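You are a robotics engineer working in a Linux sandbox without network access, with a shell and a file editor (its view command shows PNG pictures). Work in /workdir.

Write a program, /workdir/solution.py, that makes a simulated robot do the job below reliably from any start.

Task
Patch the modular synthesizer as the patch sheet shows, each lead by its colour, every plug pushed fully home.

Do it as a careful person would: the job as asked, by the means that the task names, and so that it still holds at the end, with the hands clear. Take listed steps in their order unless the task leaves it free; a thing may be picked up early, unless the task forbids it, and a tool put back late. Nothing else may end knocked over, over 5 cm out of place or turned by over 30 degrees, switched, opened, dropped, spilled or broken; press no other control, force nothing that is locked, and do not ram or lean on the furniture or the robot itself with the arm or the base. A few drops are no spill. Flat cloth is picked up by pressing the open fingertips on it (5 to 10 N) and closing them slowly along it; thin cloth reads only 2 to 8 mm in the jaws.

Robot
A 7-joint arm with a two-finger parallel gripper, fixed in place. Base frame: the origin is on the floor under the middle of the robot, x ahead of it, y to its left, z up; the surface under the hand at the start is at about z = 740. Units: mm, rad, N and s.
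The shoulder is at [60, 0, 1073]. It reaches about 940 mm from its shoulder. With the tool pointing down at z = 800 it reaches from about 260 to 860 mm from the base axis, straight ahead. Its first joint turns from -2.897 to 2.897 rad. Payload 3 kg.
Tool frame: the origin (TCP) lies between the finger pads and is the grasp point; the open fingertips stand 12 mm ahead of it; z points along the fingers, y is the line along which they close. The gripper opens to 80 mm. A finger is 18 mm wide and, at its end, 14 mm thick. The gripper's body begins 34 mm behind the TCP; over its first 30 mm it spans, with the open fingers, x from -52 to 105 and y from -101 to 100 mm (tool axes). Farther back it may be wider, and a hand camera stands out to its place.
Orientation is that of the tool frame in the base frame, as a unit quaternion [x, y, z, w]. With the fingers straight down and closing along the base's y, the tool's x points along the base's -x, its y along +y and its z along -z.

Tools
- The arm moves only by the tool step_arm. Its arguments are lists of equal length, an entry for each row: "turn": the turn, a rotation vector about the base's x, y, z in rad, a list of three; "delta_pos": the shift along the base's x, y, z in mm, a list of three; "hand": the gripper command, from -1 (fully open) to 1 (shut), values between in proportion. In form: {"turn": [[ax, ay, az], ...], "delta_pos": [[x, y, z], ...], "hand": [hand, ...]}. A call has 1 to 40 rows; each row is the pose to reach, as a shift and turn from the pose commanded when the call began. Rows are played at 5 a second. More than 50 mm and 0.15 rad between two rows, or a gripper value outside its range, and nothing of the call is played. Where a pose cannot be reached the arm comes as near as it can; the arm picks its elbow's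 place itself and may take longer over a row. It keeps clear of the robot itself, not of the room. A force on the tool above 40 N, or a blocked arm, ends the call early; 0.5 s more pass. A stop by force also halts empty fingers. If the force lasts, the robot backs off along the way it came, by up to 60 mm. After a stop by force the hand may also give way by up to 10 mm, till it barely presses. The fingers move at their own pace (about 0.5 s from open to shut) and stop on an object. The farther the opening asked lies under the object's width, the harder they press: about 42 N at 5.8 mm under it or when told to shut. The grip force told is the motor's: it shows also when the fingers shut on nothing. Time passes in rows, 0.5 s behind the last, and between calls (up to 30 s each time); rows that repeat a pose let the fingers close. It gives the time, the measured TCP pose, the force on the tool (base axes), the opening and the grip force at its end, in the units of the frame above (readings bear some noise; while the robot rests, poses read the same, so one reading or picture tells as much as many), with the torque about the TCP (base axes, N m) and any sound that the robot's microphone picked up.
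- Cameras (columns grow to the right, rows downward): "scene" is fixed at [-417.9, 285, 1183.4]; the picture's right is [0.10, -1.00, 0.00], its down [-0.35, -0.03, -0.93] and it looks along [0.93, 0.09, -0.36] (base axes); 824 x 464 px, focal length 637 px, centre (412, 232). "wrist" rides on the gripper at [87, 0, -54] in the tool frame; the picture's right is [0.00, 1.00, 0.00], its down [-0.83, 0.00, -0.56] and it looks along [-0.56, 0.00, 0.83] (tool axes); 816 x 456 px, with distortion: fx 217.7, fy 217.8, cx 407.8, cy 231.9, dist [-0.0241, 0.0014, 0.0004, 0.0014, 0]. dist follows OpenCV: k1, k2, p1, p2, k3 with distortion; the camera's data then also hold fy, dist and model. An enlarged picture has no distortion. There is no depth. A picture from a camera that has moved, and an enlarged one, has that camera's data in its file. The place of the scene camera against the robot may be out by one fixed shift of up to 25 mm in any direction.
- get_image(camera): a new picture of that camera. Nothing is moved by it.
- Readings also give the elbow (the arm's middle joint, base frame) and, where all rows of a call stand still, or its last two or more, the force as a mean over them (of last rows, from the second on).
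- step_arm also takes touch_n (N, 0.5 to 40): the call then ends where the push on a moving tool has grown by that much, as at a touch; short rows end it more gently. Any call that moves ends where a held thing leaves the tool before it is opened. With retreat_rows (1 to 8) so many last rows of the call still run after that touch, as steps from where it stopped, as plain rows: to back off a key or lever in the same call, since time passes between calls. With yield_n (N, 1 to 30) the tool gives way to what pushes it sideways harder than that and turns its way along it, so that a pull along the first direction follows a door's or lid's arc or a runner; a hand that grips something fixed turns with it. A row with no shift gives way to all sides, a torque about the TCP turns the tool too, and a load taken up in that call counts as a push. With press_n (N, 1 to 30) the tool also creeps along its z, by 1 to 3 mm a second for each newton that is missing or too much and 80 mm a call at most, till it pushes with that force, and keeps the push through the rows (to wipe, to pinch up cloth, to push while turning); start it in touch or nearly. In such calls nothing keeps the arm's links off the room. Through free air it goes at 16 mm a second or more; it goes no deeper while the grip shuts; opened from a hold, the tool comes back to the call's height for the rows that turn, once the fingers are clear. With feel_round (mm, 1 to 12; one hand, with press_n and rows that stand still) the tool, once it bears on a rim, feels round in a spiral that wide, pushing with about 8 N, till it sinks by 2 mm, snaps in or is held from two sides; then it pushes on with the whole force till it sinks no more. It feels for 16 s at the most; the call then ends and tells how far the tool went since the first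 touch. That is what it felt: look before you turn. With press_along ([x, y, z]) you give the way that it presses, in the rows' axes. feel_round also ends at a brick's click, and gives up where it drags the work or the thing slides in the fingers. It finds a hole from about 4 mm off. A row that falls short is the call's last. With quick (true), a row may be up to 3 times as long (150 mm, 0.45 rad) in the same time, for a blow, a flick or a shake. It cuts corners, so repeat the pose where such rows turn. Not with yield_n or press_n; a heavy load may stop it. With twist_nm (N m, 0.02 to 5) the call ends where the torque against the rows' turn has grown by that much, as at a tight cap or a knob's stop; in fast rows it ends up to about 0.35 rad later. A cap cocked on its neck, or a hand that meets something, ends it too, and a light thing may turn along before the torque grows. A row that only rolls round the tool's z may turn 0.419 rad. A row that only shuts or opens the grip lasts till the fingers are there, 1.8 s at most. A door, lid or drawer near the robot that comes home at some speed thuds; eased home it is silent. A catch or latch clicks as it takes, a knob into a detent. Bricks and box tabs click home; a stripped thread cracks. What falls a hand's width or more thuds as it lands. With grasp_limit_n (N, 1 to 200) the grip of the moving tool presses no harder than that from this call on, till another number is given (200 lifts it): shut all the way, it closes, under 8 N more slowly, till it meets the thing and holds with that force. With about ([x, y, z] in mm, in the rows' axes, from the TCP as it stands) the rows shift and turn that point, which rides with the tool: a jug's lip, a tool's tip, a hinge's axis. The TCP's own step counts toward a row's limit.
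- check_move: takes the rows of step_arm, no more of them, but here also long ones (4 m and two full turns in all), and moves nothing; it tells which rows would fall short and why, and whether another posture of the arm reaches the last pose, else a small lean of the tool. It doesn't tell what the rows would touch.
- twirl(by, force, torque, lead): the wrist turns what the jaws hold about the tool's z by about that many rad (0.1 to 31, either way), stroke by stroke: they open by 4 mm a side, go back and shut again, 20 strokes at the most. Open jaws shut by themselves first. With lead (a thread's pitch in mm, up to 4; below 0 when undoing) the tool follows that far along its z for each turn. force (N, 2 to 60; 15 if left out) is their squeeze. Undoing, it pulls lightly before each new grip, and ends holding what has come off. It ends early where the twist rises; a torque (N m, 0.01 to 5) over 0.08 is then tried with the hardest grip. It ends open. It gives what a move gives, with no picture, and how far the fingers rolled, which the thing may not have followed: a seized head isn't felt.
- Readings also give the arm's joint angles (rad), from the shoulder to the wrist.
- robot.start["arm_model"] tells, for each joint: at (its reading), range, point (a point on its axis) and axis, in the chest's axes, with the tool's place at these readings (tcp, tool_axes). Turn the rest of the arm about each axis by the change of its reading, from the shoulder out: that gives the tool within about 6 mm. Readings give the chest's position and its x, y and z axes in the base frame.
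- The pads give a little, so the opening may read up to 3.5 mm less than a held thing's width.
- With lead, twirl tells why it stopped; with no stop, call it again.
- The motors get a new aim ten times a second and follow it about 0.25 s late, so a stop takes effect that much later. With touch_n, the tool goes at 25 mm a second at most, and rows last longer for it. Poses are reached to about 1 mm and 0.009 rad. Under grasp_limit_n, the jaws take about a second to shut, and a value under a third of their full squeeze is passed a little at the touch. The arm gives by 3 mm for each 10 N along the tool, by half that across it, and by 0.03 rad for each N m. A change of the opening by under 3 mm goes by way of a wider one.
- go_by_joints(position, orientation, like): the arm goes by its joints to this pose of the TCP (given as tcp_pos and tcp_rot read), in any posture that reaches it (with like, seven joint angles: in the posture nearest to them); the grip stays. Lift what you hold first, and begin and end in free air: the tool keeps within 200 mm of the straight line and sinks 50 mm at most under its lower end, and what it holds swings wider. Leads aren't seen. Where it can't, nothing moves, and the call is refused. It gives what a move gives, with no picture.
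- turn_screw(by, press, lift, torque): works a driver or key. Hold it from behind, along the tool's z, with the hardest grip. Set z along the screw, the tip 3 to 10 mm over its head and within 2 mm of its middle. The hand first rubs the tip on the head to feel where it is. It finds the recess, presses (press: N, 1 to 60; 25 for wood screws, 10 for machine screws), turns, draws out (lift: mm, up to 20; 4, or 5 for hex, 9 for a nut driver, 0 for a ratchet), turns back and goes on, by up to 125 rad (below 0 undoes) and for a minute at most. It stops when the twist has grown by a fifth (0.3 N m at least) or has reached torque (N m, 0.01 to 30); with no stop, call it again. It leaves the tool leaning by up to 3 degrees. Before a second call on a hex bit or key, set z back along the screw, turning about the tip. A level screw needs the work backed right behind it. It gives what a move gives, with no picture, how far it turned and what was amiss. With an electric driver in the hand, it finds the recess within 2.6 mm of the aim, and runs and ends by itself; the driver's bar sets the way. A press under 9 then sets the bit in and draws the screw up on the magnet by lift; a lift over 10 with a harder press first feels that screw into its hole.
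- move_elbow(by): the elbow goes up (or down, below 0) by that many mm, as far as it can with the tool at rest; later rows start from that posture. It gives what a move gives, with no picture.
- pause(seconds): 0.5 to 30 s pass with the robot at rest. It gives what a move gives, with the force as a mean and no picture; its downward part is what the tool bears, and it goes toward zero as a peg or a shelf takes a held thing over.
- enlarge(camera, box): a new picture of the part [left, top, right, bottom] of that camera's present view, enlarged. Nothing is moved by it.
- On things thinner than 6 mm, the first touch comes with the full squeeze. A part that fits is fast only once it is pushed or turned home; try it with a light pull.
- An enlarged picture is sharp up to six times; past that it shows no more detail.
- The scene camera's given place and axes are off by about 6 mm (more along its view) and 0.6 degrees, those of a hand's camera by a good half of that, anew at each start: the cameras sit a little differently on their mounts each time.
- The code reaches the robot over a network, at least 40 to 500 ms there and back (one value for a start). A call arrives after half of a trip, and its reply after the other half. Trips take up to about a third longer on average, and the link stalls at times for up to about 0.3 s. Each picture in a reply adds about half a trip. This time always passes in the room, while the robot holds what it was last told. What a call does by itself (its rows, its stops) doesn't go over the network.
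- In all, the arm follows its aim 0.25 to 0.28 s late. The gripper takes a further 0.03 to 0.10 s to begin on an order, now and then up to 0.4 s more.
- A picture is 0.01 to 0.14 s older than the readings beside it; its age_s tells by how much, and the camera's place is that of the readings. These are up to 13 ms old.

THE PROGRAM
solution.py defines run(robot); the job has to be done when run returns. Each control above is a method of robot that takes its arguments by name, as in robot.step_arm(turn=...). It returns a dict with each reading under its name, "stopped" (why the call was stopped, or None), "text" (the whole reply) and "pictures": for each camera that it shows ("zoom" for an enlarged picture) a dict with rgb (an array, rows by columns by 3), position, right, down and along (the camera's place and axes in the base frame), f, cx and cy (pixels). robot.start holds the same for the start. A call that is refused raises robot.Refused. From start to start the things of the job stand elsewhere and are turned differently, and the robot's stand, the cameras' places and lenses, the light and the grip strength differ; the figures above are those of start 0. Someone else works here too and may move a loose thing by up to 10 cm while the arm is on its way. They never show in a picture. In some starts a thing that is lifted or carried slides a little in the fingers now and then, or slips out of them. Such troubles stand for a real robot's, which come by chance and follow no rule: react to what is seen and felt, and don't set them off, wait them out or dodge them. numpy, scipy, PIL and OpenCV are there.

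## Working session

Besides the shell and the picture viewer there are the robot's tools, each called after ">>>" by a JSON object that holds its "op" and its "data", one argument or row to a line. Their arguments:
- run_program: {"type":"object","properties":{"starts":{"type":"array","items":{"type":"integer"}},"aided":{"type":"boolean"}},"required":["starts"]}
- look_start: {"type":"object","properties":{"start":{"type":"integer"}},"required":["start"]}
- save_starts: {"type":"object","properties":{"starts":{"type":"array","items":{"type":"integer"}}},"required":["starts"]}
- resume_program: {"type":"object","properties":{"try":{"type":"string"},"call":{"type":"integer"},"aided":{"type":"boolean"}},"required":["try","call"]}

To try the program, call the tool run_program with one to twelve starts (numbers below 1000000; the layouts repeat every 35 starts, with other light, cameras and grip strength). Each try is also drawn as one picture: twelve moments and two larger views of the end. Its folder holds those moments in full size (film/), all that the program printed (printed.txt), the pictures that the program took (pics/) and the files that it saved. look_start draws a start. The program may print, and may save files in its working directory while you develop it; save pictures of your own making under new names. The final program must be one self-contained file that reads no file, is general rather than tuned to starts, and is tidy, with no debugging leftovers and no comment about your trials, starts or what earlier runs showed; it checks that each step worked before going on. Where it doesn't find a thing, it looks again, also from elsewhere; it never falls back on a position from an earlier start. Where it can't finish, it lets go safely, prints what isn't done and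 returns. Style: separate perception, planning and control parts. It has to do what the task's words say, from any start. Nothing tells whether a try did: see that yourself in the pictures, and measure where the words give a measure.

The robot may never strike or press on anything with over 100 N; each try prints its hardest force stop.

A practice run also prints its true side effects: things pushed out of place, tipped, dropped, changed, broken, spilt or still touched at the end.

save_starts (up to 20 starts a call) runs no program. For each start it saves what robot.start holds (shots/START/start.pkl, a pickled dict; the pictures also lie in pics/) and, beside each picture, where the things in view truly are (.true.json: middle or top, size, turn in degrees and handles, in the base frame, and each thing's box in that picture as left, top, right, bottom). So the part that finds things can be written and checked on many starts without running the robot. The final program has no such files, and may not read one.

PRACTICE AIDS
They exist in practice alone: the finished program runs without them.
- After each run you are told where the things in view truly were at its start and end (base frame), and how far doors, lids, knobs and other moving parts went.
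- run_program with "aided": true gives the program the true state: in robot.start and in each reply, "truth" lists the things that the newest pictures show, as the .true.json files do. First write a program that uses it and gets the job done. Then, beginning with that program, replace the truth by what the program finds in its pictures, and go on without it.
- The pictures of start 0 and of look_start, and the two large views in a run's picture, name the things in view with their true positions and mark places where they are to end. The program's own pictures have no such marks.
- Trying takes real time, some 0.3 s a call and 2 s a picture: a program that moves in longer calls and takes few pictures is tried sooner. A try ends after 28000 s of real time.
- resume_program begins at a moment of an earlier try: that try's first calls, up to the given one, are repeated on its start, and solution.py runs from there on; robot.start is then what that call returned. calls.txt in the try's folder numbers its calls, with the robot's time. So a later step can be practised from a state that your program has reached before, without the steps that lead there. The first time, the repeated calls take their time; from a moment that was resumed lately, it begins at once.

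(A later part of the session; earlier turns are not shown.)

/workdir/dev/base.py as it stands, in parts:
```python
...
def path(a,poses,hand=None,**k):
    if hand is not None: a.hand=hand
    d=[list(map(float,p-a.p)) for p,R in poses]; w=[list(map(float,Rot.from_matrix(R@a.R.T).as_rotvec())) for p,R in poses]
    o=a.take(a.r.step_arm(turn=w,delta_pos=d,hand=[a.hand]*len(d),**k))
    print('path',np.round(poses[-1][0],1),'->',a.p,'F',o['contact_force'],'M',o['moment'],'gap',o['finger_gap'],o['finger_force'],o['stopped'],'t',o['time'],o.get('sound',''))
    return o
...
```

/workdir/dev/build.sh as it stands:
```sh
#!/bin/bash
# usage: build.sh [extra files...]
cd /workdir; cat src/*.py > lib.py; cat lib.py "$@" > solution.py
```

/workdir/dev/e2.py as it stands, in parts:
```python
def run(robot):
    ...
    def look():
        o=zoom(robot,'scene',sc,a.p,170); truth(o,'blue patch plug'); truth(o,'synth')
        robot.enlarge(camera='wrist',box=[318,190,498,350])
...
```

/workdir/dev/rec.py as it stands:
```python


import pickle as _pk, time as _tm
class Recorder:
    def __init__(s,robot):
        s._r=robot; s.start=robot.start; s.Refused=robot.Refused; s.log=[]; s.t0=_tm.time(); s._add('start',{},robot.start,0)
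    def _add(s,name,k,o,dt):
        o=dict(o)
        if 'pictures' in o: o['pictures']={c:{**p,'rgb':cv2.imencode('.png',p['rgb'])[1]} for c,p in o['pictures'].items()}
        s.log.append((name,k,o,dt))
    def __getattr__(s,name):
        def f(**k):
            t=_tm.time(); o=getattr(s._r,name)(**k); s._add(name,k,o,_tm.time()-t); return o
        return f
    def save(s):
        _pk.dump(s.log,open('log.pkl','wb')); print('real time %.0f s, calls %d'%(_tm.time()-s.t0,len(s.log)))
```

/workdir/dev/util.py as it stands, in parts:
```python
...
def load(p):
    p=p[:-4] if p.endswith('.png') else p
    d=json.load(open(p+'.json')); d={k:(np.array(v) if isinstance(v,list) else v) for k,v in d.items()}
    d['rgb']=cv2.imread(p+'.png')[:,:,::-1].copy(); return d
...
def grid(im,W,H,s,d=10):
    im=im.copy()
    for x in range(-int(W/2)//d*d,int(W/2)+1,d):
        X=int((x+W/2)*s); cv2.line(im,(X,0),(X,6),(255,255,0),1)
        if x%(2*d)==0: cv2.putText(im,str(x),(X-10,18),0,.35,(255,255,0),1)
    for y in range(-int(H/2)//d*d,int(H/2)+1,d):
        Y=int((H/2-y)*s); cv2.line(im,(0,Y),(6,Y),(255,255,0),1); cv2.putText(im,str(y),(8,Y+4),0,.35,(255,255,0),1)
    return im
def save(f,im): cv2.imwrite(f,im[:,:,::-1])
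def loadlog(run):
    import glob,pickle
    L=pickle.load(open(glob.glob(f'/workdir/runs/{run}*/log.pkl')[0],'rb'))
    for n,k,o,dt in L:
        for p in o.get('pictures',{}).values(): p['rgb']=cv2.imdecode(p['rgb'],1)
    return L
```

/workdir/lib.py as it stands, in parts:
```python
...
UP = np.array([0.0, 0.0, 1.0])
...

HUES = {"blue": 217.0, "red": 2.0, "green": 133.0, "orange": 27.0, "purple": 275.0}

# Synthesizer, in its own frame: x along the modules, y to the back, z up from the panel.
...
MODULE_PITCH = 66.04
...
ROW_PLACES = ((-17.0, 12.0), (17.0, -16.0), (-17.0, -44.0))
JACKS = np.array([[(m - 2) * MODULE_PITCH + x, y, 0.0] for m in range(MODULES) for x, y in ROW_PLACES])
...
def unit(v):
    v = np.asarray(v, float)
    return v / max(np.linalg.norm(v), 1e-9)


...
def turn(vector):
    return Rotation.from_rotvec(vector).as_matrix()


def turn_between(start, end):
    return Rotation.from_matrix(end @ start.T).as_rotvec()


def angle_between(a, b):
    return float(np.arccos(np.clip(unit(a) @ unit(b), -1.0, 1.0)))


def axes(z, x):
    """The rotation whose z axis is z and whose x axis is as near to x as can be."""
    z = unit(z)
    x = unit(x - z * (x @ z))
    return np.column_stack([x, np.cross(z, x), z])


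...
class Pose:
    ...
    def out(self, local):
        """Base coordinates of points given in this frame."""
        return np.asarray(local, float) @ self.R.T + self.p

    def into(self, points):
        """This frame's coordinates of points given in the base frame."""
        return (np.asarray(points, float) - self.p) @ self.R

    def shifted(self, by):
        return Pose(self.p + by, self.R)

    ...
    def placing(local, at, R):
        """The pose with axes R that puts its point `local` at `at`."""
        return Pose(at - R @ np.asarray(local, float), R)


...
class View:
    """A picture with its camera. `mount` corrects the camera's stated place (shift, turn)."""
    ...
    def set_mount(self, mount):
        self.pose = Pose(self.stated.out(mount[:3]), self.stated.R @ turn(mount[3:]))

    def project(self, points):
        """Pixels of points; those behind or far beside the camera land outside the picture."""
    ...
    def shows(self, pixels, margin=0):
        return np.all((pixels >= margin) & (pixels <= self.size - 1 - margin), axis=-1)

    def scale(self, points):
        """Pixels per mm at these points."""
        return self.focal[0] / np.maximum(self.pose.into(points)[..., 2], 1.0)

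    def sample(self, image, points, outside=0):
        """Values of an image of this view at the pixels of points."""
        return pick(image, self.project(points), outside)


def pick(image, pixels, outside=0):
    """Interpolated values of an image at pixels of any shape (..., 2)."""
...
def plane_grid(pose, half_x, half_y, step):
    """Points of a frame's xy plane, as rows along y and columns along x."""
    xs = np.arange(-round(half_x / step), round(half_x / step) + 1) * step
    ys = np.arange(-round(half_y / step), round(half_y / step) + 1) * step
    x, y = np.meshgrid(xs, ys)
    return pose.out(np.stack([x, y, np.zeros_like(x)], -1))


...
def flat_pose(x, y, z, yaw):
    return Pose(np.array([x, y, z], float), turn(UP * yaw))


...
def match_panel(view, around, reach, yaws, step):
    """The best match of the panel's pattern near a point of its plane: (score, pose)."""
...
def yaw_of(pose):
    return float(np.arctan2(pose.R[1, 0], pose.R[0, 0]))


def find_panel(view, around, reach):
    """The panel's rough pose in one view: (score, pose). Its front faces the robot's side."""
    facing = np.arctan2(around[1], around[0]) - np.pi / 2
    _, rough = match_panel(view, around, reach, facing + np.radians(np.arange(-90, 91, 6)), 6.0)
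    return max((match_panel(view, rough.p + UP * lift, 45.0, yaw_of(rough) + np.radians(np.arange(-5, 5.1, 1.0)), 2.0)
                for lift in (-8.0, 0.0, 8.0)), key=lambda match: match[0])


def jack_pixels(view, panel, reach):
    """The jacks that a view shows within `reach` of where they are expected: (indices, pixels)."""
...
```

```bash
cd /workdir; cat > dev/t_cal.py <<'E'
import sys; sys.path.insert(0,'/workdir/dev'); sys.path.insert(0,'/workdir')
from util import loadlog,save
from lib import *
np.set_printoptions(precision=3,suppress=True,linewidth=160)
for st in(0,9,19,30):
    L=loadlog(f'006_start{st}/')
    s=L[0][2]; a=np.array(s['tcp_pos'],float); a[2]=792
    sc,P=find_panel(View(s['pictures']['wrist']),a,500); P.p[2]=792
    views=[];tcps=[]
    for n,k,o,dt in L:
        if n=='step_arm': last=o
        if n=='enlarge':
            V=View(o['pictures']['zoom']); views.append(V); T=Pose(np.array(last['tcp_pos']),Rotation.from_quat(last['tcp_rot']).as_matrix()); tcps.append(T)
    print('cam in tool',*[T.into(V.stated.p).round(1) for T,V in list(zip(tcps,views))[:7]])
    print('  rot',*[(T.R.T@V.stated.R)[:,2] for T,V in list(zip(tcps,views))[:3]])
    obs=[]
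    for V in views[:5]:
        sc,Q=match_panel(V,P.p,30,[yaw_of(P)+d for d in(-.02,-.01,0,.01,.02)],2.0)
        obs.append(jack_pixels(V,Q,6))
    print([len(o[0]) for o in obs],[round(V.focal[0]) for V in views[:6]])
    def jk(g): return np.array([[(m-2)*MODULE_PITCH*(1+g[0])+x+g[1]*(1 if r==1 else -1),y+g[2]*(1-r),0] for m in range(5) for r,(x,y) in enumerate(ROW_PLACES)])
    def res(x,views=views,obs=obs):
        Q=flat_pose(*x[:4]); r=[]
        for V,(i,px) in zip(views,obs):
            V.set_mount(x[4:10]); pts=Q.out(jk(x[10:])[i]); r.append(((V.project(pts)-px)/V.scale(pts)[:,None]).ravel())
        return np.concatenate(r)
    x0=np.r_[P.p,yaw_of(P),np.zeros(9)]
    f=least_squares(res,x0,loss='soft_l1',f_scale=.2,x_scale='jac'); x=f.x
    print(st,x[:3],np.degrees(x[3]),x[4:7],x[7:10],'pitch',MODULE_PITCH*(1+x[10]),x[11:],'rms',np.sqrt(np.mean(f.fun**2)))
    Q=flat_pose(*x[:4]); J=jk(x[10:])
    for k,V in enumerate(views):
        V.set_mount(x[4:10]); i,px=jack_pixels(V,Q,4)
        def r2(t): 
            pts=Q.out(J[i])+t; return ((V.project(pts)-px)/V.scale(pts)[:,None]).ravel()
        g=least_squares(r2,np.zeros(3)); 
        if st==0 or k<5: print('   view',k,len(i),g.x,'rms %.3f'%np.sqrt(np.mean(g.fun**2)))
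E
python3 dev/t_cal.py
```

```text
Traceback (most recent call last):
  File "/workdir/dev/t_cal.py", line 6, in <module>
    L=loadlog(f'006_start{st}/')
  File "/workdir/dev/util.py", line 24, in loadlog
    L=pickle.load(open(glob.glob(f'/workdir/runs/{run}*/log.pkl')[0],'rb'))
                       ~~~~~~~~~~~~~~~~~~~~~~~~~~~~~~~~~~~~~~~~~~^^^
IndexError: list index out of range
```

```bash
cd /workdir; ls runs/006_start0; sed -i 's#runs/{run}\*/log.pkl#runs/{run}/log.pkl#' dev/util.py; python3 dev/t_cal.py
```

```text
calls.txt
film
film.png
log.pkl
pics
printed.txt
solution.py
cam in tool [ 85.7   0.  -54. ] [ 85.5   0.5 -53.6] [ 86.9   0.8 -54. ] [ 85.7  -0.8 -54. ] [ 85.9   0.1 -54.2] [ 85.7   0.7 -54.1] [ 85.7   0.7 -54.1]
  rot [-0.562  0.001  0.827] [-0.562  0.     0.827] [-0.563  0.     0.826]
[15, 15, 15, 14, 14] [568, 512, 455, 457, 386, 537]
0 [484.328 343.329 792.472] -49.282180346364385 [ 0.393  3.648 -1.833] [ 0.001 -0.003  0.004] pitch 65.9588407032085 [ 0.022 -0.002] rms 0.09670916523808055
   view 0 15 [ 0.138 -0.043  0.042] rms 0.029
   view 1 15 [-0.095 -0.041  0.152] rms 0.050
   view 2 15 [ 0.179 -0.151 -0.399] rms 0.049
   view 3 15 [-0.063  0.081 -0.101] rms 0.026
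   view 4 15 [-0.169 -0.075  0.036] rms 0.052
   view 5 11 [-0.125 -0.138 -0.019] rms 0.036
   view 6 11 [-0.122 -0.138 -0.019] rms 0.036
   view 7 11 [-0.13  -0.139 -0.026] rms 0.034
   view 8 11 [ 0.263 -0.056 -0.185] rms 0.039
   view 9 11 [ 0.181 -0.076 -0.21 ] rms 0.037
   view 10 11 [-0.123 -0.033 -0.287] rms 0.036
   view 11 11 [-0.044 -0.025 -0.303] rms 0.034
   view 12 11 [ 0.121 -0.083 -0.204] rms 0.036
   view 13 11 [ 0.151  0.053 -0.296] rms 0.031
   view 14 10 [ 0.201  0.096 -0.046] rms 0.025
   view 15 9 [ 0.196 -0.087 -0.25 ] rms 0.020
   view 16 9 [ 0.177 -0.042 -0.124] rms 0.024
   view 17 9 [ 0.176 -0.037 -0.133] rms 0.024
cam in tool [ 86.6  -0.2 -53.5] [ 86.1  -0.5 -53.8] [ 85.9  -0.  -53.6] [ 87.3   0.5 -53.5] [ 86.7  -0.8 -53.7] [ 86.8  -0.6 -53.4] [ 86.8  -0.6 -53.4]
  rot [-0.563 -0.002  0.826] [-0.56   0.     0.828] [-0.563 -0.001  0.826]
[13, 15, 14, 14, 8] [568, 512, 455, 457, 386, 537]
9 [450.662 386.738 792.063] -60.242851062372246 [1.446 0.787 9.341] [-0.005  0.002 -0.001] pitch 66.05512989754222 [0.036 0.03 ] rms 0.05336100044490398
   view 0 15 [-0.011  0.127 -0.19 ] rms 0.033
   view 1 15 [ 0.048 -0.032 -0.043] rms 0.016
   view 2 15 [-0.008 -0.034 -0.035] rms 0.038
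   view 3 14 [ 0.052 -0.103  0.127] rms 0.028
   view 4 13 [ 0.051  0.076 -0.082] rms 0.027
cam in tool [ 86.2   1.1 -53.9] [ 86.1   0.8 -53.4] [ 87.    0.8 -53.7] [ 86.   -0.2 -53.8] [ 86.3   0.  -53.9]
  rot [-0.562 -0.001  0.827] [-0.562  0.001  0.827] [-0.562 -0.     0.827]
[15, 15, 15, 15, 8] [562, 514, 457, 455, 387]
19 [461.458 444.131 791.825] -44.91465824399218 [ 0.923  1.136 -6.111] [ 0.004 -0.001 -0.003] pitch 66.01946203238361 [0.042 0.032] rms 0.08722222851199046
   view 0 15 [ 0.035 -0.131  0.039] rms 0.061
   view 1 15 [-0.06   0.104 -0.049] rms 0.042
   view 2 15 [-0.019  0.047  0.028] rms 0.049
   view 3 15 [ 0.036 -0.064  0.134] rms 0.037
   view 4 15 [ 0.207 -0.09   0.13 ] rms 0.099
cam in tool [ 87.2   0.8 -53.9] [ 87.    0.1 -54.1] [ 86.7  -0.7 -54.2] [ 86.3   0.9 -53.5] [ 87.5   0.2 -53.8]
  rot [-0.562 -0.002  0.827] [-0.561 -0.     0.828] [-0.562 -0.001  0.827]
[15, 15, 15, 14, 14] [566, 516, 457, 457, 386]
30 [508.439 218.118 792.113] -41.18275208099997 [-0.431  1.21   4.728] [ 0.     0.005 -0.   ] pitch 65.91855146446842 [ 0.002 -0.01 ] rms 0.137412637074271
   view 0 15 [-0.237  0.082  0.229] rms 0.027
   view 1 15 [ 0.104 -0.096 -0.   ] rms 0.061
   view 2 15 [-0.215  0.131  0.549] rms 0.044
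   view 3 14 [-0.167  0.234 -0.49 ] rms 0.062
   view 4 14 [-0.01   0.054 -0.086] rms 0.027
```

```bash
cd /workdir; cat > dev/t_mv.py <<'E'
import sys; sys.path.insert(0,'/workdir/dev'); sys.path.insert(0,'/workdir')
from util import loadlog,save
from lib import *
np.set_printoptions(precision=2,suppress=True,linewidth=160)
for st in(0,9):
    L=loadlog(f'006_start{st}')
    aim=np.array(L[0][2]['tcp_pos'],float); k0=0; ref=None
    for n,k,o,dt in L:
        if n=='step_arm': last=o; aim=aim+k['delta_pos'][-1]; d=k['delta_pos'][-1]
        if n=='enlarge':
            k0+=1
            if k0<6: continue
            V=View(o['pictures']['zoom'])
            if ref is None: ref=V.stated.p-aim+(aim-np.array(last['tcp_pos']))
            print(np.array(d,float),'tcp-aim',np.array(last['tcp_pos'])-aim,'cam-aim',V.stated.p-aim-ref,np.array(last['joint angles']).round(3)[:3], '%.1f'%dt)
    print([(n,round(dt,1)) for n,k,o,dt in L[:14]])
E
python3 dev/t_mv.py
```

```text
[0. 0. 0.] tcp-aim [-0.04  0.42  0.1 ] cam-aim [-0.04  0.42  0.1 ] [0.24 0.29 0.44] 1.4
[0. 0. 0.] tcp-aim [-0.04  0.42  0.1 ] cam-aim [-0.04  0.42  0.1 ] [0.24 0.29 0.44] 1.3
[0.5 0.  0. ] tcp-aim [-0.54  0.42  0.1 ] cam-aim [-0.54  0.42  0.1 ] [0.24 0.29 0.44] 1.3
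[0.5 0.  0. ] tcp-aim [0.16 0.72 0.3 ] cam-aim [ 0.36  0.52 -0.1 ] [0.24 0.29 0.44] 1.5
[0.5 0.  0. ] tcp-aim [-0.34  0.72  0.3 ] cam-aim [-0.24  0.52 -0.1 ] [0.24 0.29 0.44] 1.2
[0. 1. 0.] tcp-aim [0.76 0.72 0.1 ] cam-aim [ 0.36  0.62 -0.2 ] [0.24 0.29 0.44] 1.3
[0. 1. 0.] tcp-aim [ 0.76 -0.28  0.2 ] cam-aim [ 0.46 -0.38 -0.2 ] [0.24 0.29 0.44] 1.2
[-2.  0.  0.] tcp-aim [0.46 0.82 0.4 ] cam-aim [ 0.26  0.62 -0.1 ] [0.25 0.29 0.44] 1.5
[ 0.  0. -2.] tcp-aim [0.36 0.92 0.1 ] cam-aim [ 0.26  0.82 -0.2 ] [0.25 0.3  0.44] 1.1
[ 0.  0. -5.] tcp-aim [-0.84 -0.28 -0.5 ] cam-aim [-0.54 -0.28 -0.6 ] [0.25 0.31 0.43] 1.3
[ 0.  0. -5.] tcp-aim [-0.84  0.52 -0.3 ] cam-aim [-0.64  0.62 -0.7 ] [0.26 0.32 0.43] 1.3
[ 0.  0. -5.] tcp-aim [ 0.56 -0.18 -0.7 ] cam-aim [ 0.46 -0.28 -0.8 ] [0.26 0.33 0.42] 1.4
[ 0.  0. -5.] tcp-aim [ 0.56 -0.18 -0.7 ] cam-aim [ 0.46 -0.28 -0.8 ] [0.26 0.33 0.42] 1.2
[('start', 0), ('step_arm', 1.6), ('get_image', 1.8), ('enlarge', 1.8), ('step_arm', 1.4), ('get_image', 1.7), ('enlarge', 1.6), ('step_arm', 2.5), ('get_image', 1.7), ('enlarge', 1.5), ('step_arm', 2.2), ('step_arm', 2.8), ('get_image', 2.0), ('enlarge', 1.6)]
[0. 0. 0.] tcp-aim [-0.33 -1.04 -0.7 ] cam-aim [-0.33 -1.04 -0.7 ] [0.69 0.25 0.09] 1.7
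[0. 0. 0.] tcp-aim [-0.33 -1.04 -0.7 ] cam-aim [-0.33 -1.04 -0.7 ] [0.69 0.25 0.09] 1.3
[0.5 0.  0. ] tcp-aim [-0.93 -1.04 -0.7 ] cam-aim [-0.83 -1.04 -0.6 ] [0.69 0.25 0.09] 1.3
[0.5 0.  0. ] tcp-aim [ 0.27 -0.54 -0.5 ] cam-aim [ 0.17 -0.24 -0.6 ] [0.69 0.26 0.09] 1.3
[0.5 0.  0. ] tcp-aim [-0.23 -0.44 -0.5 ] cam-aim [-0.33 -0.24 -0.6 ] [0.69 0.26 0.09] 1.4
[0. 1. 0.] tcp-aim [-0.53 -0.04 -0.2 ] cam-aim [-0.33 -0.04 -0.2 ] [0.69 0.26 0.09] 1.3
[0. 1. 0.] tcp-aim [0.67 0.16 0.7 ] cam-aim [0.47 0.16 0.8 ] [0.69 0.26 0.09] 1.2
[-2.  0.  0.] tcp-aim [ 0.37 -0.04  0.8 ] cam-aim [ 0.57 -0.14  0.9 ] [0.7  0.26 0.1 ] 1.7
[ 0.  0. -2.] tcp-aim [0.47 0.66 0.1 ] cam-aim [0.57 0.46 0.3 ] [0.7  0.26 0.09] 1.2
[ 0.  0. -5.] tcp-aim [-0.43  0.46 -0.7 ] cam-aim [-0.33  0.26 -0.4 ] [0.7  0.27 0.09] 1.3
[ 0.  0. -5.] tcp-aim [ 0.87  0.46 -0.7 ] cam-aim [ 0.57  0.66 -0.3 ] [0.7  0.29 0.09] 1.1
[ 0.  0. -5.] tcp-aim [-0.13 -0.04 -0.2 ] cam-aim [-0.33 -0.14  0.2 ] [0.75 0.29 0.04] 1.2
[ 0.  0. -5.] tcp-aim [-0.13 -0.04 -0.2 ] cam-aim [-0.33 -0.24  0.2 ] [0.75 0.29 0.04] 1.2
[('start', 0), ('step_arm', 1.7), ('get_image', 1.8), ('enlarge', 2.0), ('step_arm', 1.3), ('get_image', 1.9), ('enlarge', 1.5), ('step_arm', 2.4), ('get_image', 1.9), ('enlarge', 1.7), ('step_arm', 2.7), ('step_arm', 2.0), ('get_image', 2.8), ('enlarge', 1.4)]
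```

```bash
cd /workdir; python3 - <<'E'
import sys; sys.path.insert(0,'dev'); sys.path.insert(0,'.')
from util import load,save,grid
from lib import *
m=np.array([0.393,3.648,-1.833,0.001,-0.003,0.004])
V=View(load('runs/004_start0/pics/014_zoom'),m)
d=np.array([0.629,0.777,0])
g=plane_grid(Pose(np.array([199,408,745.5]),axes(UP,d)),40,15,0.08)
a=V.sample(V.rgb,g); a=grid(a,80,30,12.5,5)
b=load('runs/005_start0/pics/035_zoom')['rgb'][130:453,300:520]; print(V.focal)
b2=load('runs/005_start0/pics/013_zoom')['rgb'][90:413,300:520]
b=cv2.resize(np.hstack([b,b2]),(1001,735),interpolation=cv2.INTER_CUBIC)
save('v/m.png',np.vstack([a,b]))
im=load('runs/005_start0/pics/035_zoom')['rgb']
print(im[225,372:386].T, im[225,430:444].T)
E
```

```text
[699. 699.]
[[181 183 183 183 181 183 185 128  83  77  68  59  53  48]
 [179 180 180 180 178 179 182 127  86  81  74  67  63  59]
 [170 171 170 170 168 171 179 132  98  99  95  91  89  88]] [[ 47  51  56  61  70  76 120 179 183 180 180 178 180 181]
 [ 60  63  67  71  78  82 121 177 180 177 177 176 177 178]
 [ 87  88  91  92  97  95 126 173 171 167 166 165 166 168]]
```

View /workdir/v/m.png

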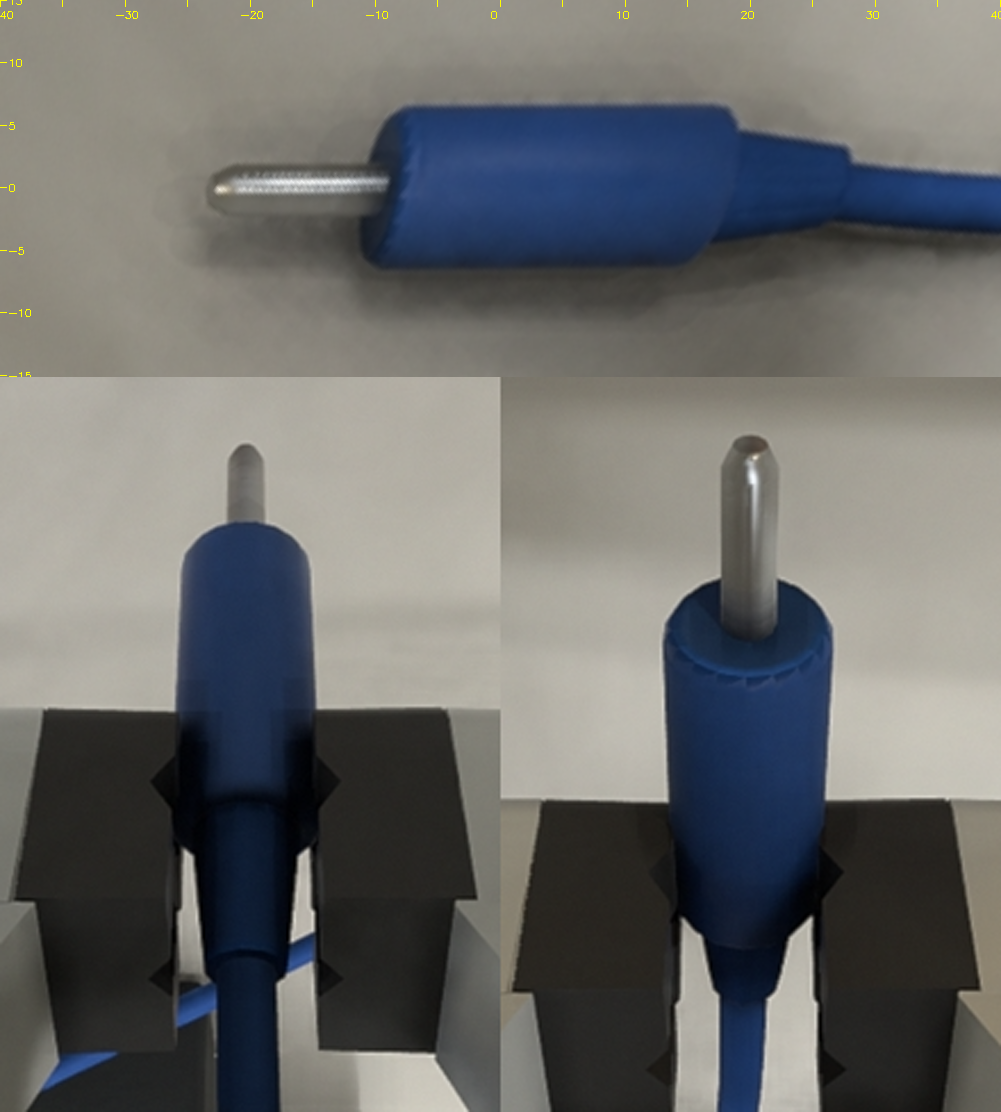

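```bash
cd /workdir; cat > dev/t_col.py <<'E'
import sys,pickle,json; sys.path.insert(0,'/workdir')
from lib import *
np.set_printoptions(precision=2,suppress=True,linewidth=160)
rough=json.load(open('dev/rough.json'))
def hs(c):
    c=np.array(c,float); x=c[0]-(c[1]+c[2])/2; y=(c[1]-c[2])*.866
    return np.degrees(np.arctan2(y,x)),(c.max()-c.min())/(c.max()+8),c.max()
S={}; W=[]
for i in range(35):
    s=pickle.load(open(f'shots/{i}/start.pkl','rb')); V=View(s['pictures']['wrist'])
    _,p,yw=rough[str(i)][1]; P=flat_pose(*p,np.radians(yw))
    def med(x,y,hx,hy,z=0):
        g=plane_grid(Pose(P.out([x,y,z]),P.R),hx,hy,2); return np.median(V.sample(V.rgb,g).reshape(-1,3),0)
    w=med(0,-10,22,45); W.append(w); gain=w.mean()/w
    def add(n,c): h=hs(c*gain); S.setdefault(n,[]).append((h[0],h[1],h[2]/w.mean()))
    add('dark',med(-66,-10,22,45)); add('cream',med(66,-10,22,45)); add('cheek',med(-173,0,2,40,4)); add('table',med(0,-105,100,10,-52))
    for t in json.load(open(f'shots/{i}/pics/000_wrist.true.json'))['things']:
        if 'plug' in t['name'] and 'box' in t:
            l,tp,r,b=t['box']; px=V.rgb[max(tp-1,0):b+1,max(l-1,0):r+1].reshape(-1,3)*gain
            if len(px)<150: continue
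            H=np.array([hs(c) for c in px]); n=t['name'].split()[0]
            ok=(np.abs((H[:,0]-HUES[n]+180)%360-180)<30)&(H[:,1]>.3)
            if ok.sum()>30:
                k=np.argsort(-H[ok,1])[:ok.sum()//2]; add(n,np.median(px[ok][k],0)/gain)
W=np.array(W); print('white',W.min(0),W.max(0),(W[:,0]/W[:,2]).min(),(W[:,0]/W[:,2]).max())
for n,a in S.items(): print(n,len(a),*[np.percentile(np.array(a)[:,k],[0,10,50,90,100]) for k in range(3)])
E
python3 dev/t_col.py
```

```text
white [115. 113. 104.] [254. 236. 212.] 1.0087719298245614 1.256
dark 35 [-152.24 -150.49 -147.47 -143.32 -142.31] [0.12 0.14 0.16 0.17 0.17] [0.52 0.55 0.56 0.58 0.67]
cream 35 [43.12 43.81 45.78 47.44 52.55] [0.15 0.16 0.18 0.18 0.19] [0.97 1.01 1.03 1.08 1.11]
cheek 35 [ 0.   20.5  22.51 23.72 24.16] [0.   0.36 0.45 0.49 0.5 ] [0.   0.5  0.57 0.61 0.71]
table 35 [ 0.   36.03 43.33 48.15 60.89] [0.   0.05 0.06 0.07 0.08] [0.   0.85 0.94 0.98 1.09]
red 57 [ 3.15  3.51  3.88  4.4  18.  ] [0.36 0.63 0.68 0.7  0.74] [0.53 0.67 0.81 0.95 1.03]
green 58 [118.91 124.15 127.29 130.56 133.14] [0.41 0.44 0.48 0.51 0.53] [0.47 0.49 0.62 0.76 0.84]
orange 54 [19.22 21.43 23.62 24.64 24.98] [0.53 0.61 0.67 0.72 0.75] [0.44 0.68 0.82 0.89 0.92]
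purple 49 [-91.1  -87.04 -84.26 -80.66 -78.79] [0.38 0.41 0.45 0.46 0.51] [0.43 0.47 0.55 0.61 0.64]
blue 41 [-139.99 -139.24 -138.42 -137.33 -135.49] [0.55 0.58 0.61 0.64 0.65] [0.6  0.67 0.84 0.89 0.99]
```

```bash
cd /workdir; python3 - <<'E'
import re
s=open('src/a_geom.py').read()
s=s.replace('''HUES = {"blue": 217.0, "red": 2.0, "green": 133.0, "orange": 27.0, "purple": 275.0}
''','''# Lead colours: hue and its half range in degrees, and the least saturation.
COLOURS = {"blue": (221.0, 22.0, 0.38), "red": (2.0, 11.0, 0.42), "green": (128.0, 35.0, 0.27),
           "orange": (25.0, 11.0, 0.55), "purple": (276.0, 26.0, 0.26)}

# Plug: distances from its tip, and radii.
PIN_LENGTH, BARREL_END, PLUG_LENGTH = 14.0, 40.0, 50.0
PIN_RADIUS, BARREL_RADIUS, TAIL_RADII, CABLE_RADIUS = 1.75, 5.5, (3.8, 2.6), 2.0
''')
open('src/a_geom.py','w').write(s)
E
cat > src/d_plug.py <<'E'

# ======================================================================================
# Perception: plugs
# ======================================================================================


@dataclass
class Plug:
    tip: np.ndarray
    axis: np.ndarray            # the way the pin points
    support: float = 0.0        # the share of its outline that the pictures show

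    def at(self, behind):
        """Points of the axis so far behind the tip."""
        return self.tip - np.multiply.outer(behind, self.axis)

    @property
    def middle(self):
        return self.at((PIN_LENGTH + BARREL_END) / 2)

    def out_of(self, pose):
        return Plug(pose.out(self.tip), pose.R @ self.axis, self.support)

    def within(self, pose):
        return Plug(pose.into(self.tip), self.axis @ pose.R, self.support)


def colour_map(rgb, gains, colour):
    """How much each pixel looks like this lead, from 0 to 1."""
    balanced = cv2.GaussianBlur(rgb.astype(np.float32), (0, 0), 0.6) * gains.astype(np.float32)
    red, green, blue = cv2.split(balanced)
    top = np.maximum(np.maximum(red, green), blue)
    saturation = (top - np.minimum(np.minimum(red, green), blue)) / (top + 8)
    hue = np.degrees(np.arctan2(0.866 * (green - blue), red - (green + blue) / 2))
    own_hue, hue_range, least = COLOURS[colour]
    off = np.abs((hue - own_hue + 180) % 360 - 180)
    return np.clip((saturation - least) / 0.2 + 0.5, 0, 1) * np.clip((hue_range - off) / 5 + 0.5, 0, 1)


def plug_outline(plug, eye):
    """The plug's outline seen from `eye`: points, points just outside them, and their part's name."""
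    towards = eye - plug.middle
    near = unit(towards - plug.axis * (towards @ plug.axis))
    side = np.cross(plug.axis, near)
    distance = towards @ near
    points, outside, parts = [], [], []

    def flank(part, behind, radius):
        lean = np.clip(radius / distance, -1, 1) * np.ones_like(behind)
        for sign in (-1, 1):
            out = np.outer(lean, near) + np.outer(sign * np.sqrt(1 - lean ** 2), side)
            points.append(plug.at(behind) + out * np.reshape(radius, (-1, 1)))
            outside.append(out)
            parts.extend([part] * len(behind))

    def rim(part, behind, radius, way, angles):
        centre = plug.at(behind)
        view = unit(eye - centre)
        tilt = way * view @ plug.axis
        bulge = -np.sign(tilt) * near
        points.append(centre + radius * (np.outer(np.cos(angles), bulge) + np.outer(np.sin(angles), side)))
        ahead = unit(way * plug.axis - view * tilt)
        out = np.outer(np.cos(angles), ahead) + np.outer(abs(tilt) * np.sin(angles), side)
        outside.append(out / np.linalg.norm(out, axis=1, keepdims=True))
        parts.extend([part] * len(angles))

    flank("barrel", np.linspace(PIN_LENGTH + 1.5, BARREL_END - 1.5, 24), BARREL_RADIUS)
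    flank("tail", np.linspace(BARREL_END + 3, PLUG_LENGTH - 1.5, 4), np.interp(np.linspace(3, 8.5, 4), (0, 10), TAIL_RADII))
    flank("pin", np.linspace(2.5, 9.0, 6), PIN_RADIUS)
    rim("front", PIN_LENGTH + 0.1, BARREL_RADIUS - 0.3, 1, np.radians([-58, -50, -42, -34, -27, 27, 34, 42, 50, 58]))
    rim("back", BARREL_END - 0.1, BARREL_RADIUS - 0.3, -1, np.radians([-62, -55, 55, 62]))
    rim("tip", 0.0, 0.95, 1, np.radians([-35, -20, -7, 7, 20, 35]))
    return np.vstack(points), np.vstack(outside), np.array(parts)


def find_edges(view, shade, plug, reach):
    """Searches across the expected outline, by colour, or within a short reach by contrast.

    Gives the edges' pixels, the outline's normals there, and how clear each edge is.
    """
    points, outside, parts = plug_outline(plug, view.pose.p)
    pixels = view.project(points)
    normals = view.project(points + 0.1 * outside) - pixels
    normals /= np.linalg.norm(normals, axis=1, keepdims=True) + 1e-9
    scale = float(view.scale(plug.middle))
    span = max(reach * scale, 1.6)
    offsets = np.arange(-np.ceil(span * 2), np.ceil(span * 2) + 1) / 2
    line = pixels[:, None] + offsets[None, :, None] * normals[:, None]
    step = normals[:, None]
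    metal = np.isin(parts, ("pin", "tip"))
    wide = max(1.0, 0.4 * scale)
    fall = pick(shade, line - wide * step) - pick(shade, line + wide * step)
    if reach > 1.0:
        strength, least = np.where(metal[:, None], 0.0, fall), 0.3
    else:
        image = view.rgb.astype(np.float32)
        strength = np.linalg.norm(pick(image, line + 0.8 * step) - pick(image, line - 0.8 * step), axis=-1)
        coloured = pick(shade, pixels - max(2.0, 1.2 * scale) * normals) - pick(shade, pixels + max(2.0, 1.2 * scale) * normals)
        strength, least = strength * (metal | (coloured > 0.3))[:, None], 14.0
    strength = ndimage.gaussian_filter1d(strength, 1.0, axis=1) * (1 - 0.4 * (offsets / offsets[-1]) ** 2)
    best = np.clip(strength.argmax(1), 1, len(offsets) - 2)
    rows = np.arange(len(best))
    left, peak, right = (strength[rows, best + k] for k in (-1, 0, 1))
    shift = offsets[best] + 0.25 * (left - right) / np.minimum(left - 2 * peak + right, -1e-6)
    clear = (peak > least) & (peak >= left) & (peak >= right) & view.shows(pixels, span + 2)
    return pixels + np.where(clear, shift, 0.0)[:, None] * normals, normals, clear


def fit_plug(views, shades, plug, prior, reaches=(4.0, 2.5, 1.5, 0.7, 0.4)):
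    """Fits the plug's outline to the pictures; `prior` gives further residuals of a pose."""
    for reach in reaches:
        edges = [find_edges(view, shade, plug, reach) for view, shade in zip(views, shades)]
        across = axes(plug.axis, np.roll(plug.axis, 1) + [0.3, -0.2, 0.1])[:, :2]
        start = plug

        def moved(x):
            axis = unit(start.axis + across @ x[3:] / 20)
            return Plug(start.middle + x[:3] + axis * (PIN_LENGTH + BARREL_END) / 2, axis)

        def misses(trial):
            return np.concatenate([((view.project(plug_outline(trial, view.pose.p)[0]) - pixels) * normals).sum(1)[clear]
                                   / view.scale(start.middle) for view, (pixels, normals, clear) in zip(views, edges)])

        fit = least_squares(lambda x: np.r_[misses(moved(x)), prior(moved(x)), 0.01 * x], np.zeros(5),
                            loss="soft_l1", f_scale=reach / 6, max_nfev=8)
        plug = moved(fit.x)
        plug.support = float(np.sum(np.abs(misses(plug)) < 0.45) / sum(len(edge[2]) for edge in edges))
    return plug

E
dev/build.sh; cat >> dev/util.py <<'E'
def draw_plug(V,plug,shade=None,im=None,k=3,reach=.4):
    import lib
    pts,out,parts=lib.plug_outline(plug,V.pose.p); px=V.project(pts)
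    c=px.mean(0); h=int(V.scale(plug.middle)*34); 
    M=np.array([[1,0,h-c[0]],[0,1,h-c[1]]])*(200/h)*k/2
    n=int(200*k)
    im=cv2.warpAffine(V.rgb if im is None else im,M,(n,n),flags=cv2.INTER_CUBIC)
    f=lambda p:tuple((M@np.r_[p,1]*16).astype(int))
    if shade is not None:
        e,nn,cl=lib.find_edges(V,shade,plug,reach)
        for p in e[cl]: cv2.circle(im,f(p),32,(0,255,0),1,cv2.LINE_AA,4)
    for p in px: cv2.circle(im,f(p),14,(255,255,0),-1,cv2.LINE_AA,4)
    return im
E
cat > dev/t_held.py <<'E'
import sys; sys.path.insert(0,'/workdir/dev'); sys.path.insert(0,'/workdir')
from util import load,save,draw_plug
from lib import *
import time
np.set_printoptions(precision=2,suppress=True,linewidth=160)
m=np.array([0.393,3.648,-1.833,0.001,-0.003,0.004])
cam=Pose(np.array([86.4,0.1,-53.8]),axes([-.562,0,.827],np.array([0,1.,0])))
ims=[]
for f,a in(('013',90),('024',45),('035',15)):
    V=View(load(f'runs/005_start0/pics/{f}_zoom'),m)
    R=V.stated.R@cam.R.T; T=Pose(V.stated.p-R@cam.p,R)
    sh=colour_map(V.rgb,np.array([.98,1,1.04]),'blue')
    ax=np.array([np.sin(np.radians(a)),0,np.cos(np.radians(a))])
    p0=Plug(np.array([2,0,7.5])+ax*(38 if a>80 else 36),ax).out_of(T)
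    t=time.time()
    p=fit_plug([V],[sh],p0,lambda p:[0.0])
    q=p.within(T); print(f,q.tip,np.degrees(np.arctan2(q.axis[0],q.axis[2])),q.axis,q.support,p.at(25),np.degrees(angle_between(p.axis,-UP)),time.time()-t)
    ims.append(draw_plug(V,p,sh))
save('v/m.png',np.hstack(ims))
E
python3 dev/t_held.py
```

```text
013 [38.36  0.45 10.11] 89.23334207482188 [1.   0.01 0.01] 0.8863636363636364 [200.72 409.01 813.89] 89.10354371204443 0.0742197036743164
024 [33.29  0.61 23.01] 71.49669647607931 [0.95 0.02 0.32] 0.7727272727272727 [316.79 466.44 798.73] 65.23131520021192 0.08391261100769043
035 [ 1.91  0.07 47.27] 6.405269185413484 [0.11 0.   0.99] 0.7613636363636364 [320.48 462.46 853.45] 11.694958109612399 0.07927823066711426
```

View /workdir/v/m.png

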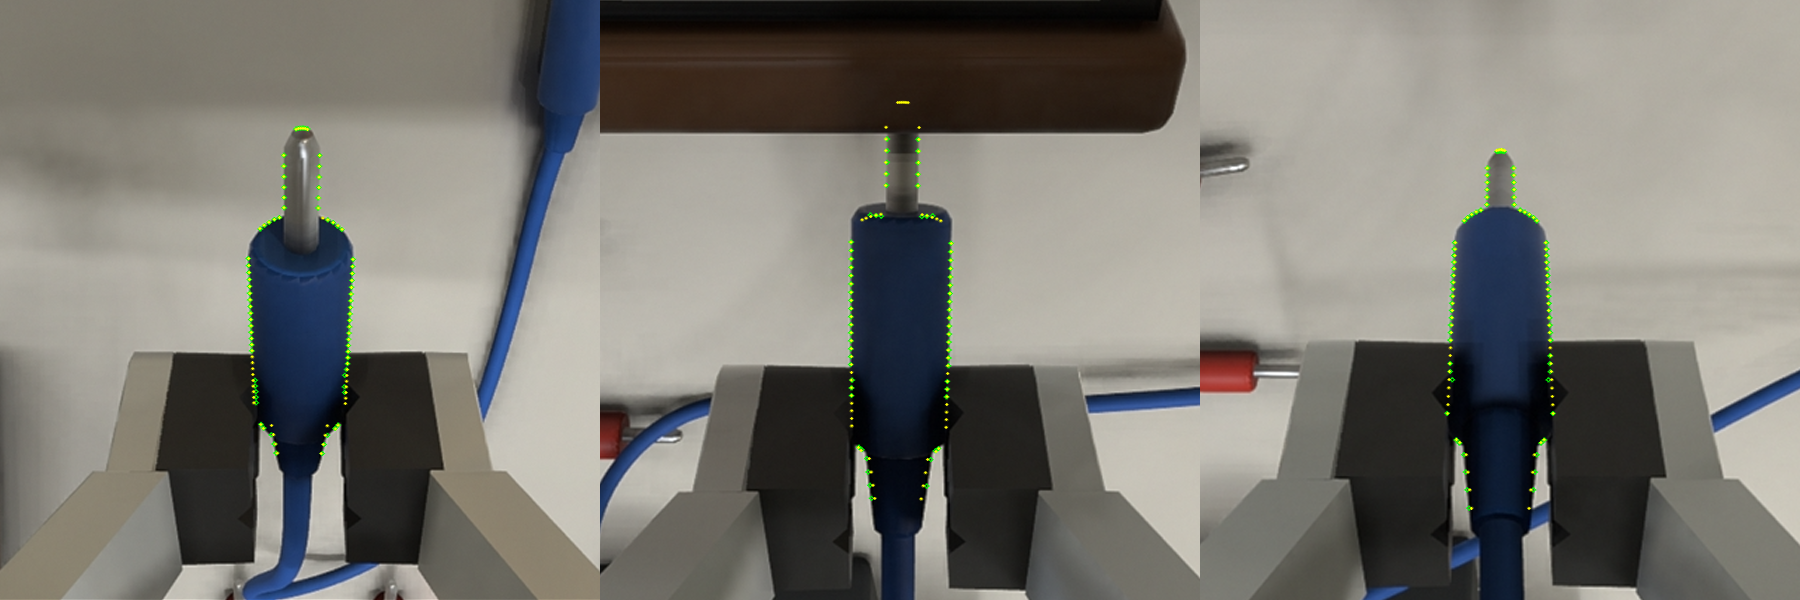

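```bash
cd /workdir; cat > src/p_arm.py <<'E'

# ======================================================================================
# Control: the arm and its cameras
# ======================================================================================


class Arm:
    """Moves the tool to poses of the base frame and keeps the newest readings."""

    def __init__(self, robot):
        self.robot = robot
        self.note(robot.start)
        self.aim = self.pose
        self.opening = 0.0 if self.reading["finger_force"] > 3 else self.gap

    def note(self, reading):
        self.reading = reading
        self.pose = Pose(np.array(reading["tcp_pos"], float), Rotation.from_quat(reading["tcp_rot"]).as_matrix())
        self.gap = reading["finger_gap"]
        self.force = np.array(reading["contact_force"], float)

    def rows(self, poses):
        return dict(turn=[turn_between(self.aim.R, pose.R).tolist() for pose in poses],
                    delta_pos=[(pose.p - self.aim.p).tolist() for pose in poses],
                    hand=[float(np.clip(1 - self.opening / 40, -1, 1))] * len(poses))

    def play(self, poses, **options):
        """Plays poses as rows. Gives None if all were played, else why the robot stopped."""
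        for first in range(0, len(poses), 40):
            part = poses[first:first + 40]
            before = self.aim
            self.note(self.robot.step_arm(**self.rows(part), **options))
            if self.reading["stopped"]:
                self.aim = nearest_on_path([before] + part, self.pose)
                return self.reading["stopped"]
            self.aim = self.pose if "press_n" in options else part[-1]
        return None

    def move(self, *targets, step=45.0, spin=0.14, settle=0, opening=None, **options):
        """Goes through the targets along straight lines, in rows of at most `step` and `spin`."""
        if opening is not None:
            self.opening = opening
        poses = interpolate([self.aim, *targets], step, spin)
        return self.play(poses + poses[-1:] * settle, **options)

    def set_grip(self, opening, **options):
        self.opening = opening
        self.play([self.aim], **options)


def interpolate(poses, step, spin):
    rows = []
    for start, end in zip(poses, poses[1:]):
        shift, twist = end.p - start.p, turn_between(start.R, end.R)
        count = int(max(1, np.ceil(np.linalg.norm(shift) / step), np.ceil(np.linalg.norm(twist) / spin)))
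        rows += [Pose(start.p + shift * k / count, turn(twist * k / count) @ start.R) for k in range(1, count + 1)]
    return rows


def nearest_on_path(path, pose):
    """Where a stopped call leaves the commanded pose: on its path if the tool is near that."""
    fine = [path[0]] + interpolate(path, 0.5, 0.004)
    misses = [np.linalg.norm(p.p - pose.p) + 100 * np.linalg.norm(p.R - pose.R) for p in fine]
    return fine[int(np.argmin(misses))] if min(misses) < 4 else pose

E
cat >> dev/rec.py <<'E'

def fmt(a): return np.array2string(np.asarray(a,float),precision=1,suppress_small=True,separator=',').replace(' ','')
def rep(arm,tag,P=None):
    o=arm.reading; extra=[l for l in o['text'].split('\n') if l.split(':')[0] not in('time','tcp_pos','tcp_rot','contact_force','moment','finger_gap','finger_force','joint angles','elbow','chest position','chest axes',"joints allow a turn about the tool's z of")]
    print(tag,o['time'],fmt(arm.pose.p if P is None else P.into(arm.pose.p)),'e',fmt(arm.pose.p-arm.aim.p),'F',fmt(arm.force),'gap',arm.gap,o['finger_force'],[e[:150] for e in extra])
def tru(o,name):
    print('    ',[(t['centre'],t['yaw'],t['tilt'],t['foot_top_z']) for t in o.get('truth',[]) if name in t['name'] and 'yaw' in t])
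def recorded(f):
    def run(robot):
        robot=Recorder(robot)
        try: f(robot)
        finally: robot.save()
    return run
E
cat > dev/e4.py <<'E'
@recorded
def run(robot):
    arm=Arm(robot); P=flat_pose(484.33,343.33,792.3,np.radians(-49.28)); u,v=P.R[:,0],P.R[:,1]
    m=np.array([0.393,3.648,-1.833,0.001,-0.003,0.004])
    d=np.array([-0.629,-0.777,0]); ctr=np.array([199,408,745.5]); tip=ctr+25*d
    def wz(box): 
        o=robot.enlarge(camera='wrist',box=box); tru(o,'blue patch plug'); return View(o['pictures']['zoom'],m)
    for a in(-0.9,0.9,0):
        R=axes(-UP,turn(UP*a)@d)
        arm.move(Pose.placing([10,0,75],np.array([181,422,745.]),R),opening=80,settle=1); wz([328,150,488,250])
    g=Pose(tip-d*40+UP*7.5,R)
    arm.move(g.shifted(UP*8),opening=24); arm.move(g.shifted(-UP*4),step=3,touch_n=2.5); rep(arm,'touch')
    arm.move(arm.aim.shifted(UP*1.2)); arm.set_grip(0,grasp_limit_n=6); rep(arm,'grip'); wz([340,225,476,345])
    W=P.out([-179,-45,-6]); R0=axes(-UP,u); R=turn(v*np.radians(12))@R0; tt=np.array([40,0,7.5])
    arm.move(arm.aim.shifted(UP*70),Pose.placing(tt,W-u*25+UP*30,R),Pose.placing(tt,W-u*6,R),step=25)
    arm.move(arm.aim.shifted(u*14),step=1.5,touch_n=1.5); rep(arm,'wall',P)
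    T=arm.aim.out(tt); piv=np.array([3,0,7.5]); poses=[]
    for ph in np.linspace(12,82,16)[1:]:
        r=37-2.5*min(1,(ph-12)/40); f=np.radians(ph)
        poses.append(Pose.placing(piv,T-u*r*np.cos(f)+UP*r*np.sin(f),turn(v*np.radians(12-(ph-12)/70*12))@R0))
    arm.play(poses); rep(arm,'pivot',P)
    arm.move(arm.aim.shifted(-u*8),grasp_limit_n=200,settle=2); arm.move(arm.aim.shifted(UP*40)); rep(arm,'up',P)
    wz([360,230,456,345])
    J=P.out(JACKS[0])
    arm.move(Pose(J+UP*58+u*2,R0),settle=1); rep(arm,'hover',P); wz([360,230,456,345])
    arm.move(arm.aim.shifted(v*-12)); 
    arm.move(arm.aim.shifted(-UP*25),step=1.5,touch_n=1.5); rep(arm,'panel',P); wz([360,230,456,345])
    arm.move(arm.aim.shifted(UP*4)); rep(arm,'above',P)
E
dev/build.sh dev/rec.py dev/e4.py
```

```text
(no output)
```

>>> {"op": "run_program", "data": {
  "starts": [0],
  "aided": true
}}

```text
start 0: the program ran to its end; ended at 36 s after 23 calls; force stops 0; side effects: blue patch b is still touched; picture: runs/007_start0/film.png
truly, at the start (base frame, mm): blue patch lead middle [252.0, 509.0, 742.0]; blue patch plug middle [164.0, 437.0, 745.0], turned -39.0 degrees; blue patch plug middle [199.0, 408.0, 745.0], turned -39.0 degrees; red patch lead middle [399.0, 659.0, 742.0]; red patch plug middle [311.0, 587.0, 746.0], turned -39.0 degrees; red patch plug middle [347.0, 558.0, 745.0], turned -39.0 degrees; green patch lead middle [408.0, 180.0, 742.0]; green patch plug middle [274.0, 320.0, 745.0], turned -139.0 degrees; green patch plug middle [542.0, 41.0, 745.0], turned -139.0 degrees; orange patch lead middle [694.0, 238.0, 742.0]; orange patch plug middle [605.0, 168.0, 745.0], turned -41.0 degrees; orange patch plug middle [640.0, 138.0, 745.0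], turned -41.0 degrees; purple patch lead middle [777.0, 253.0, 742.0]; purple patch plug middle [722.0, 154.0, 745.0], turned -17.0 degrees; purple patch plug middle [766.0, 140.0, 745.0], turned -17.0 degrees; modular synthesizer middle [484.0, 342.0, 768.0], turned -49.0 degrees
truly, at the end (base frame, mm): blue patch lead middle [310.0, 503.0, 793.0]; blue patch plug middle [169.0, 443.0, 746.0], turned -61.0 degrees; blue patch plug middle [390.0, 451.0, 820.0], turned 31.0 degrees; red patch lead middle [399.0, 660.0, 742.0]; red patch plug middle [301.0, 600.0, 746.0], turned -50.0 degrees; red patch plug middle [347.0, 558.0, 745.0], turned -39.0 degrees; green patch lead middle [408.0, 180.0, 742.0]; green patch plug middle [274.0, 320.0, 745.0], turned -139.0 degrees; green patch plug middle [542.0, 41.0, 745.0], turned -139.0 degrees; orange patch plug middle [640.0, 138.0, 745.0], turned -41.0 degrees; purple patch lead middle [777.0, 253.0, 742.0]; purple patch plug middle [722.0, 154.0, 745.0], turned -17.0 degrees; purple patch plug middle [766.0, 140.0, 745.0], turned -17.0 degrees; modular synthesizer middle [484.0, 342.0, 768.0], turned -49.0 degrees; patch sheet middle [664.0, 525.0, 873.0], turned -47.0 degrees; address label middle [178.0, 670.0, 815.0], turned -45.0 degrees
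     [([164.0, 437.0, 745.0], -39.0, 90, [740.0, 751.0]), ([199.0, 408.0, 745.0], -39.0, 90, [740.0, 751.0])]
     [([164.0, 437.0, 745.0], -39.0, 90, [740.0, 751.0]), ([199.0, 408.0, 745.0], -39.0, 90, [740.0, 751.0])]
     [([164.0, 437.0, 745.0], -39.0, 90, [740.0, 751.0]), ([199.0, 408.0, 745.0], -39.0, 90, [740.0, 751.0])]
touch 12.7 [208.2,420.,752.4] e [-0.2,0.3,-0.1] F [-0.3,-0.5,1.8] gap 23.9 0.1 ["stopped in row 4: the force on the tool changed by as much as was asked; the commanded pose now lies on the row's line, as far along as the tool got"]
grip 15.6 [208.4,419.8,753.2] e [-0.,0.1,-0.5] F [-1.1,-0.2,-0.1] gap 10.1 9.2 ['mean force: [0.22, 0.11, 0.13]']
     [([164.0, 437.0, 746.0], -39.0, 90, [740.0, 751.0]), ([199.0, 408.0, 746.0], -39.0, 90, [740.0, 752.0])]
wall 22.2 [-215.8,-45.1,8.9] e [0.1,-0.2,-0.8] F [-0.5,1.2,0.5] gap 10.4 5.1 ["stopped in row 7: the force on the tool changed by as much as was asked; the commanded pose now lies on the row's line, as far along as the tool got"]
pivot 25.9 [-186.1,-44.9,35.] e [0.2,-0.,-0.7] F [-0.9,0.7,0.1] gap 10.4 6.1 []
up 28.2 [-194.2,-44.3,75.] e [0.6,0.4,-0.7] F [-0.3,0.1,1.3] gap 9.5 42.2 []
     [([162.0, 442.0, 748.0], -68.0, 75, [734.0, 762.0]), ([326.0, 459.0, 849.0], 31.0, 5, [824.0, 875.0])]
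hover 29.9 [-147.7,12.8,57.3] e [0.2,1.,-0.7] F [-0.4,-0.2,0.] gap 9.5 42.4 []
     [([169.0, 442.0, 746.0], -63.0, 89, [738.0, 753.0]), ([400.0, 461.0, 832.0], 32.0, 5, [806.0, 857.0])]
panel 34.5 [-147.,-0.5,42.4] e [-0.3,-0.4,0.1] F [0.1,-0.8,0.7] gap 9.5 42.1 ["stopped in row 12: the force on the tool changed by as much as was asked; the commanded pose now lies on the row's line, as far along as the tool got"]
     [([169.0, 443.0, 746.0], -61.0, 90, [738.0, 753.0]), ([391.0, 451.0, 817.0], 31.0, 5, [791.0, 842.0])]
above 35.8 [-146.9,-0.8,45.9] e [-0.5,-0.6,-0.4] F [0.,0.2,0.7] gap 9.5 42.2 []
real time 66 s, calls 24
```

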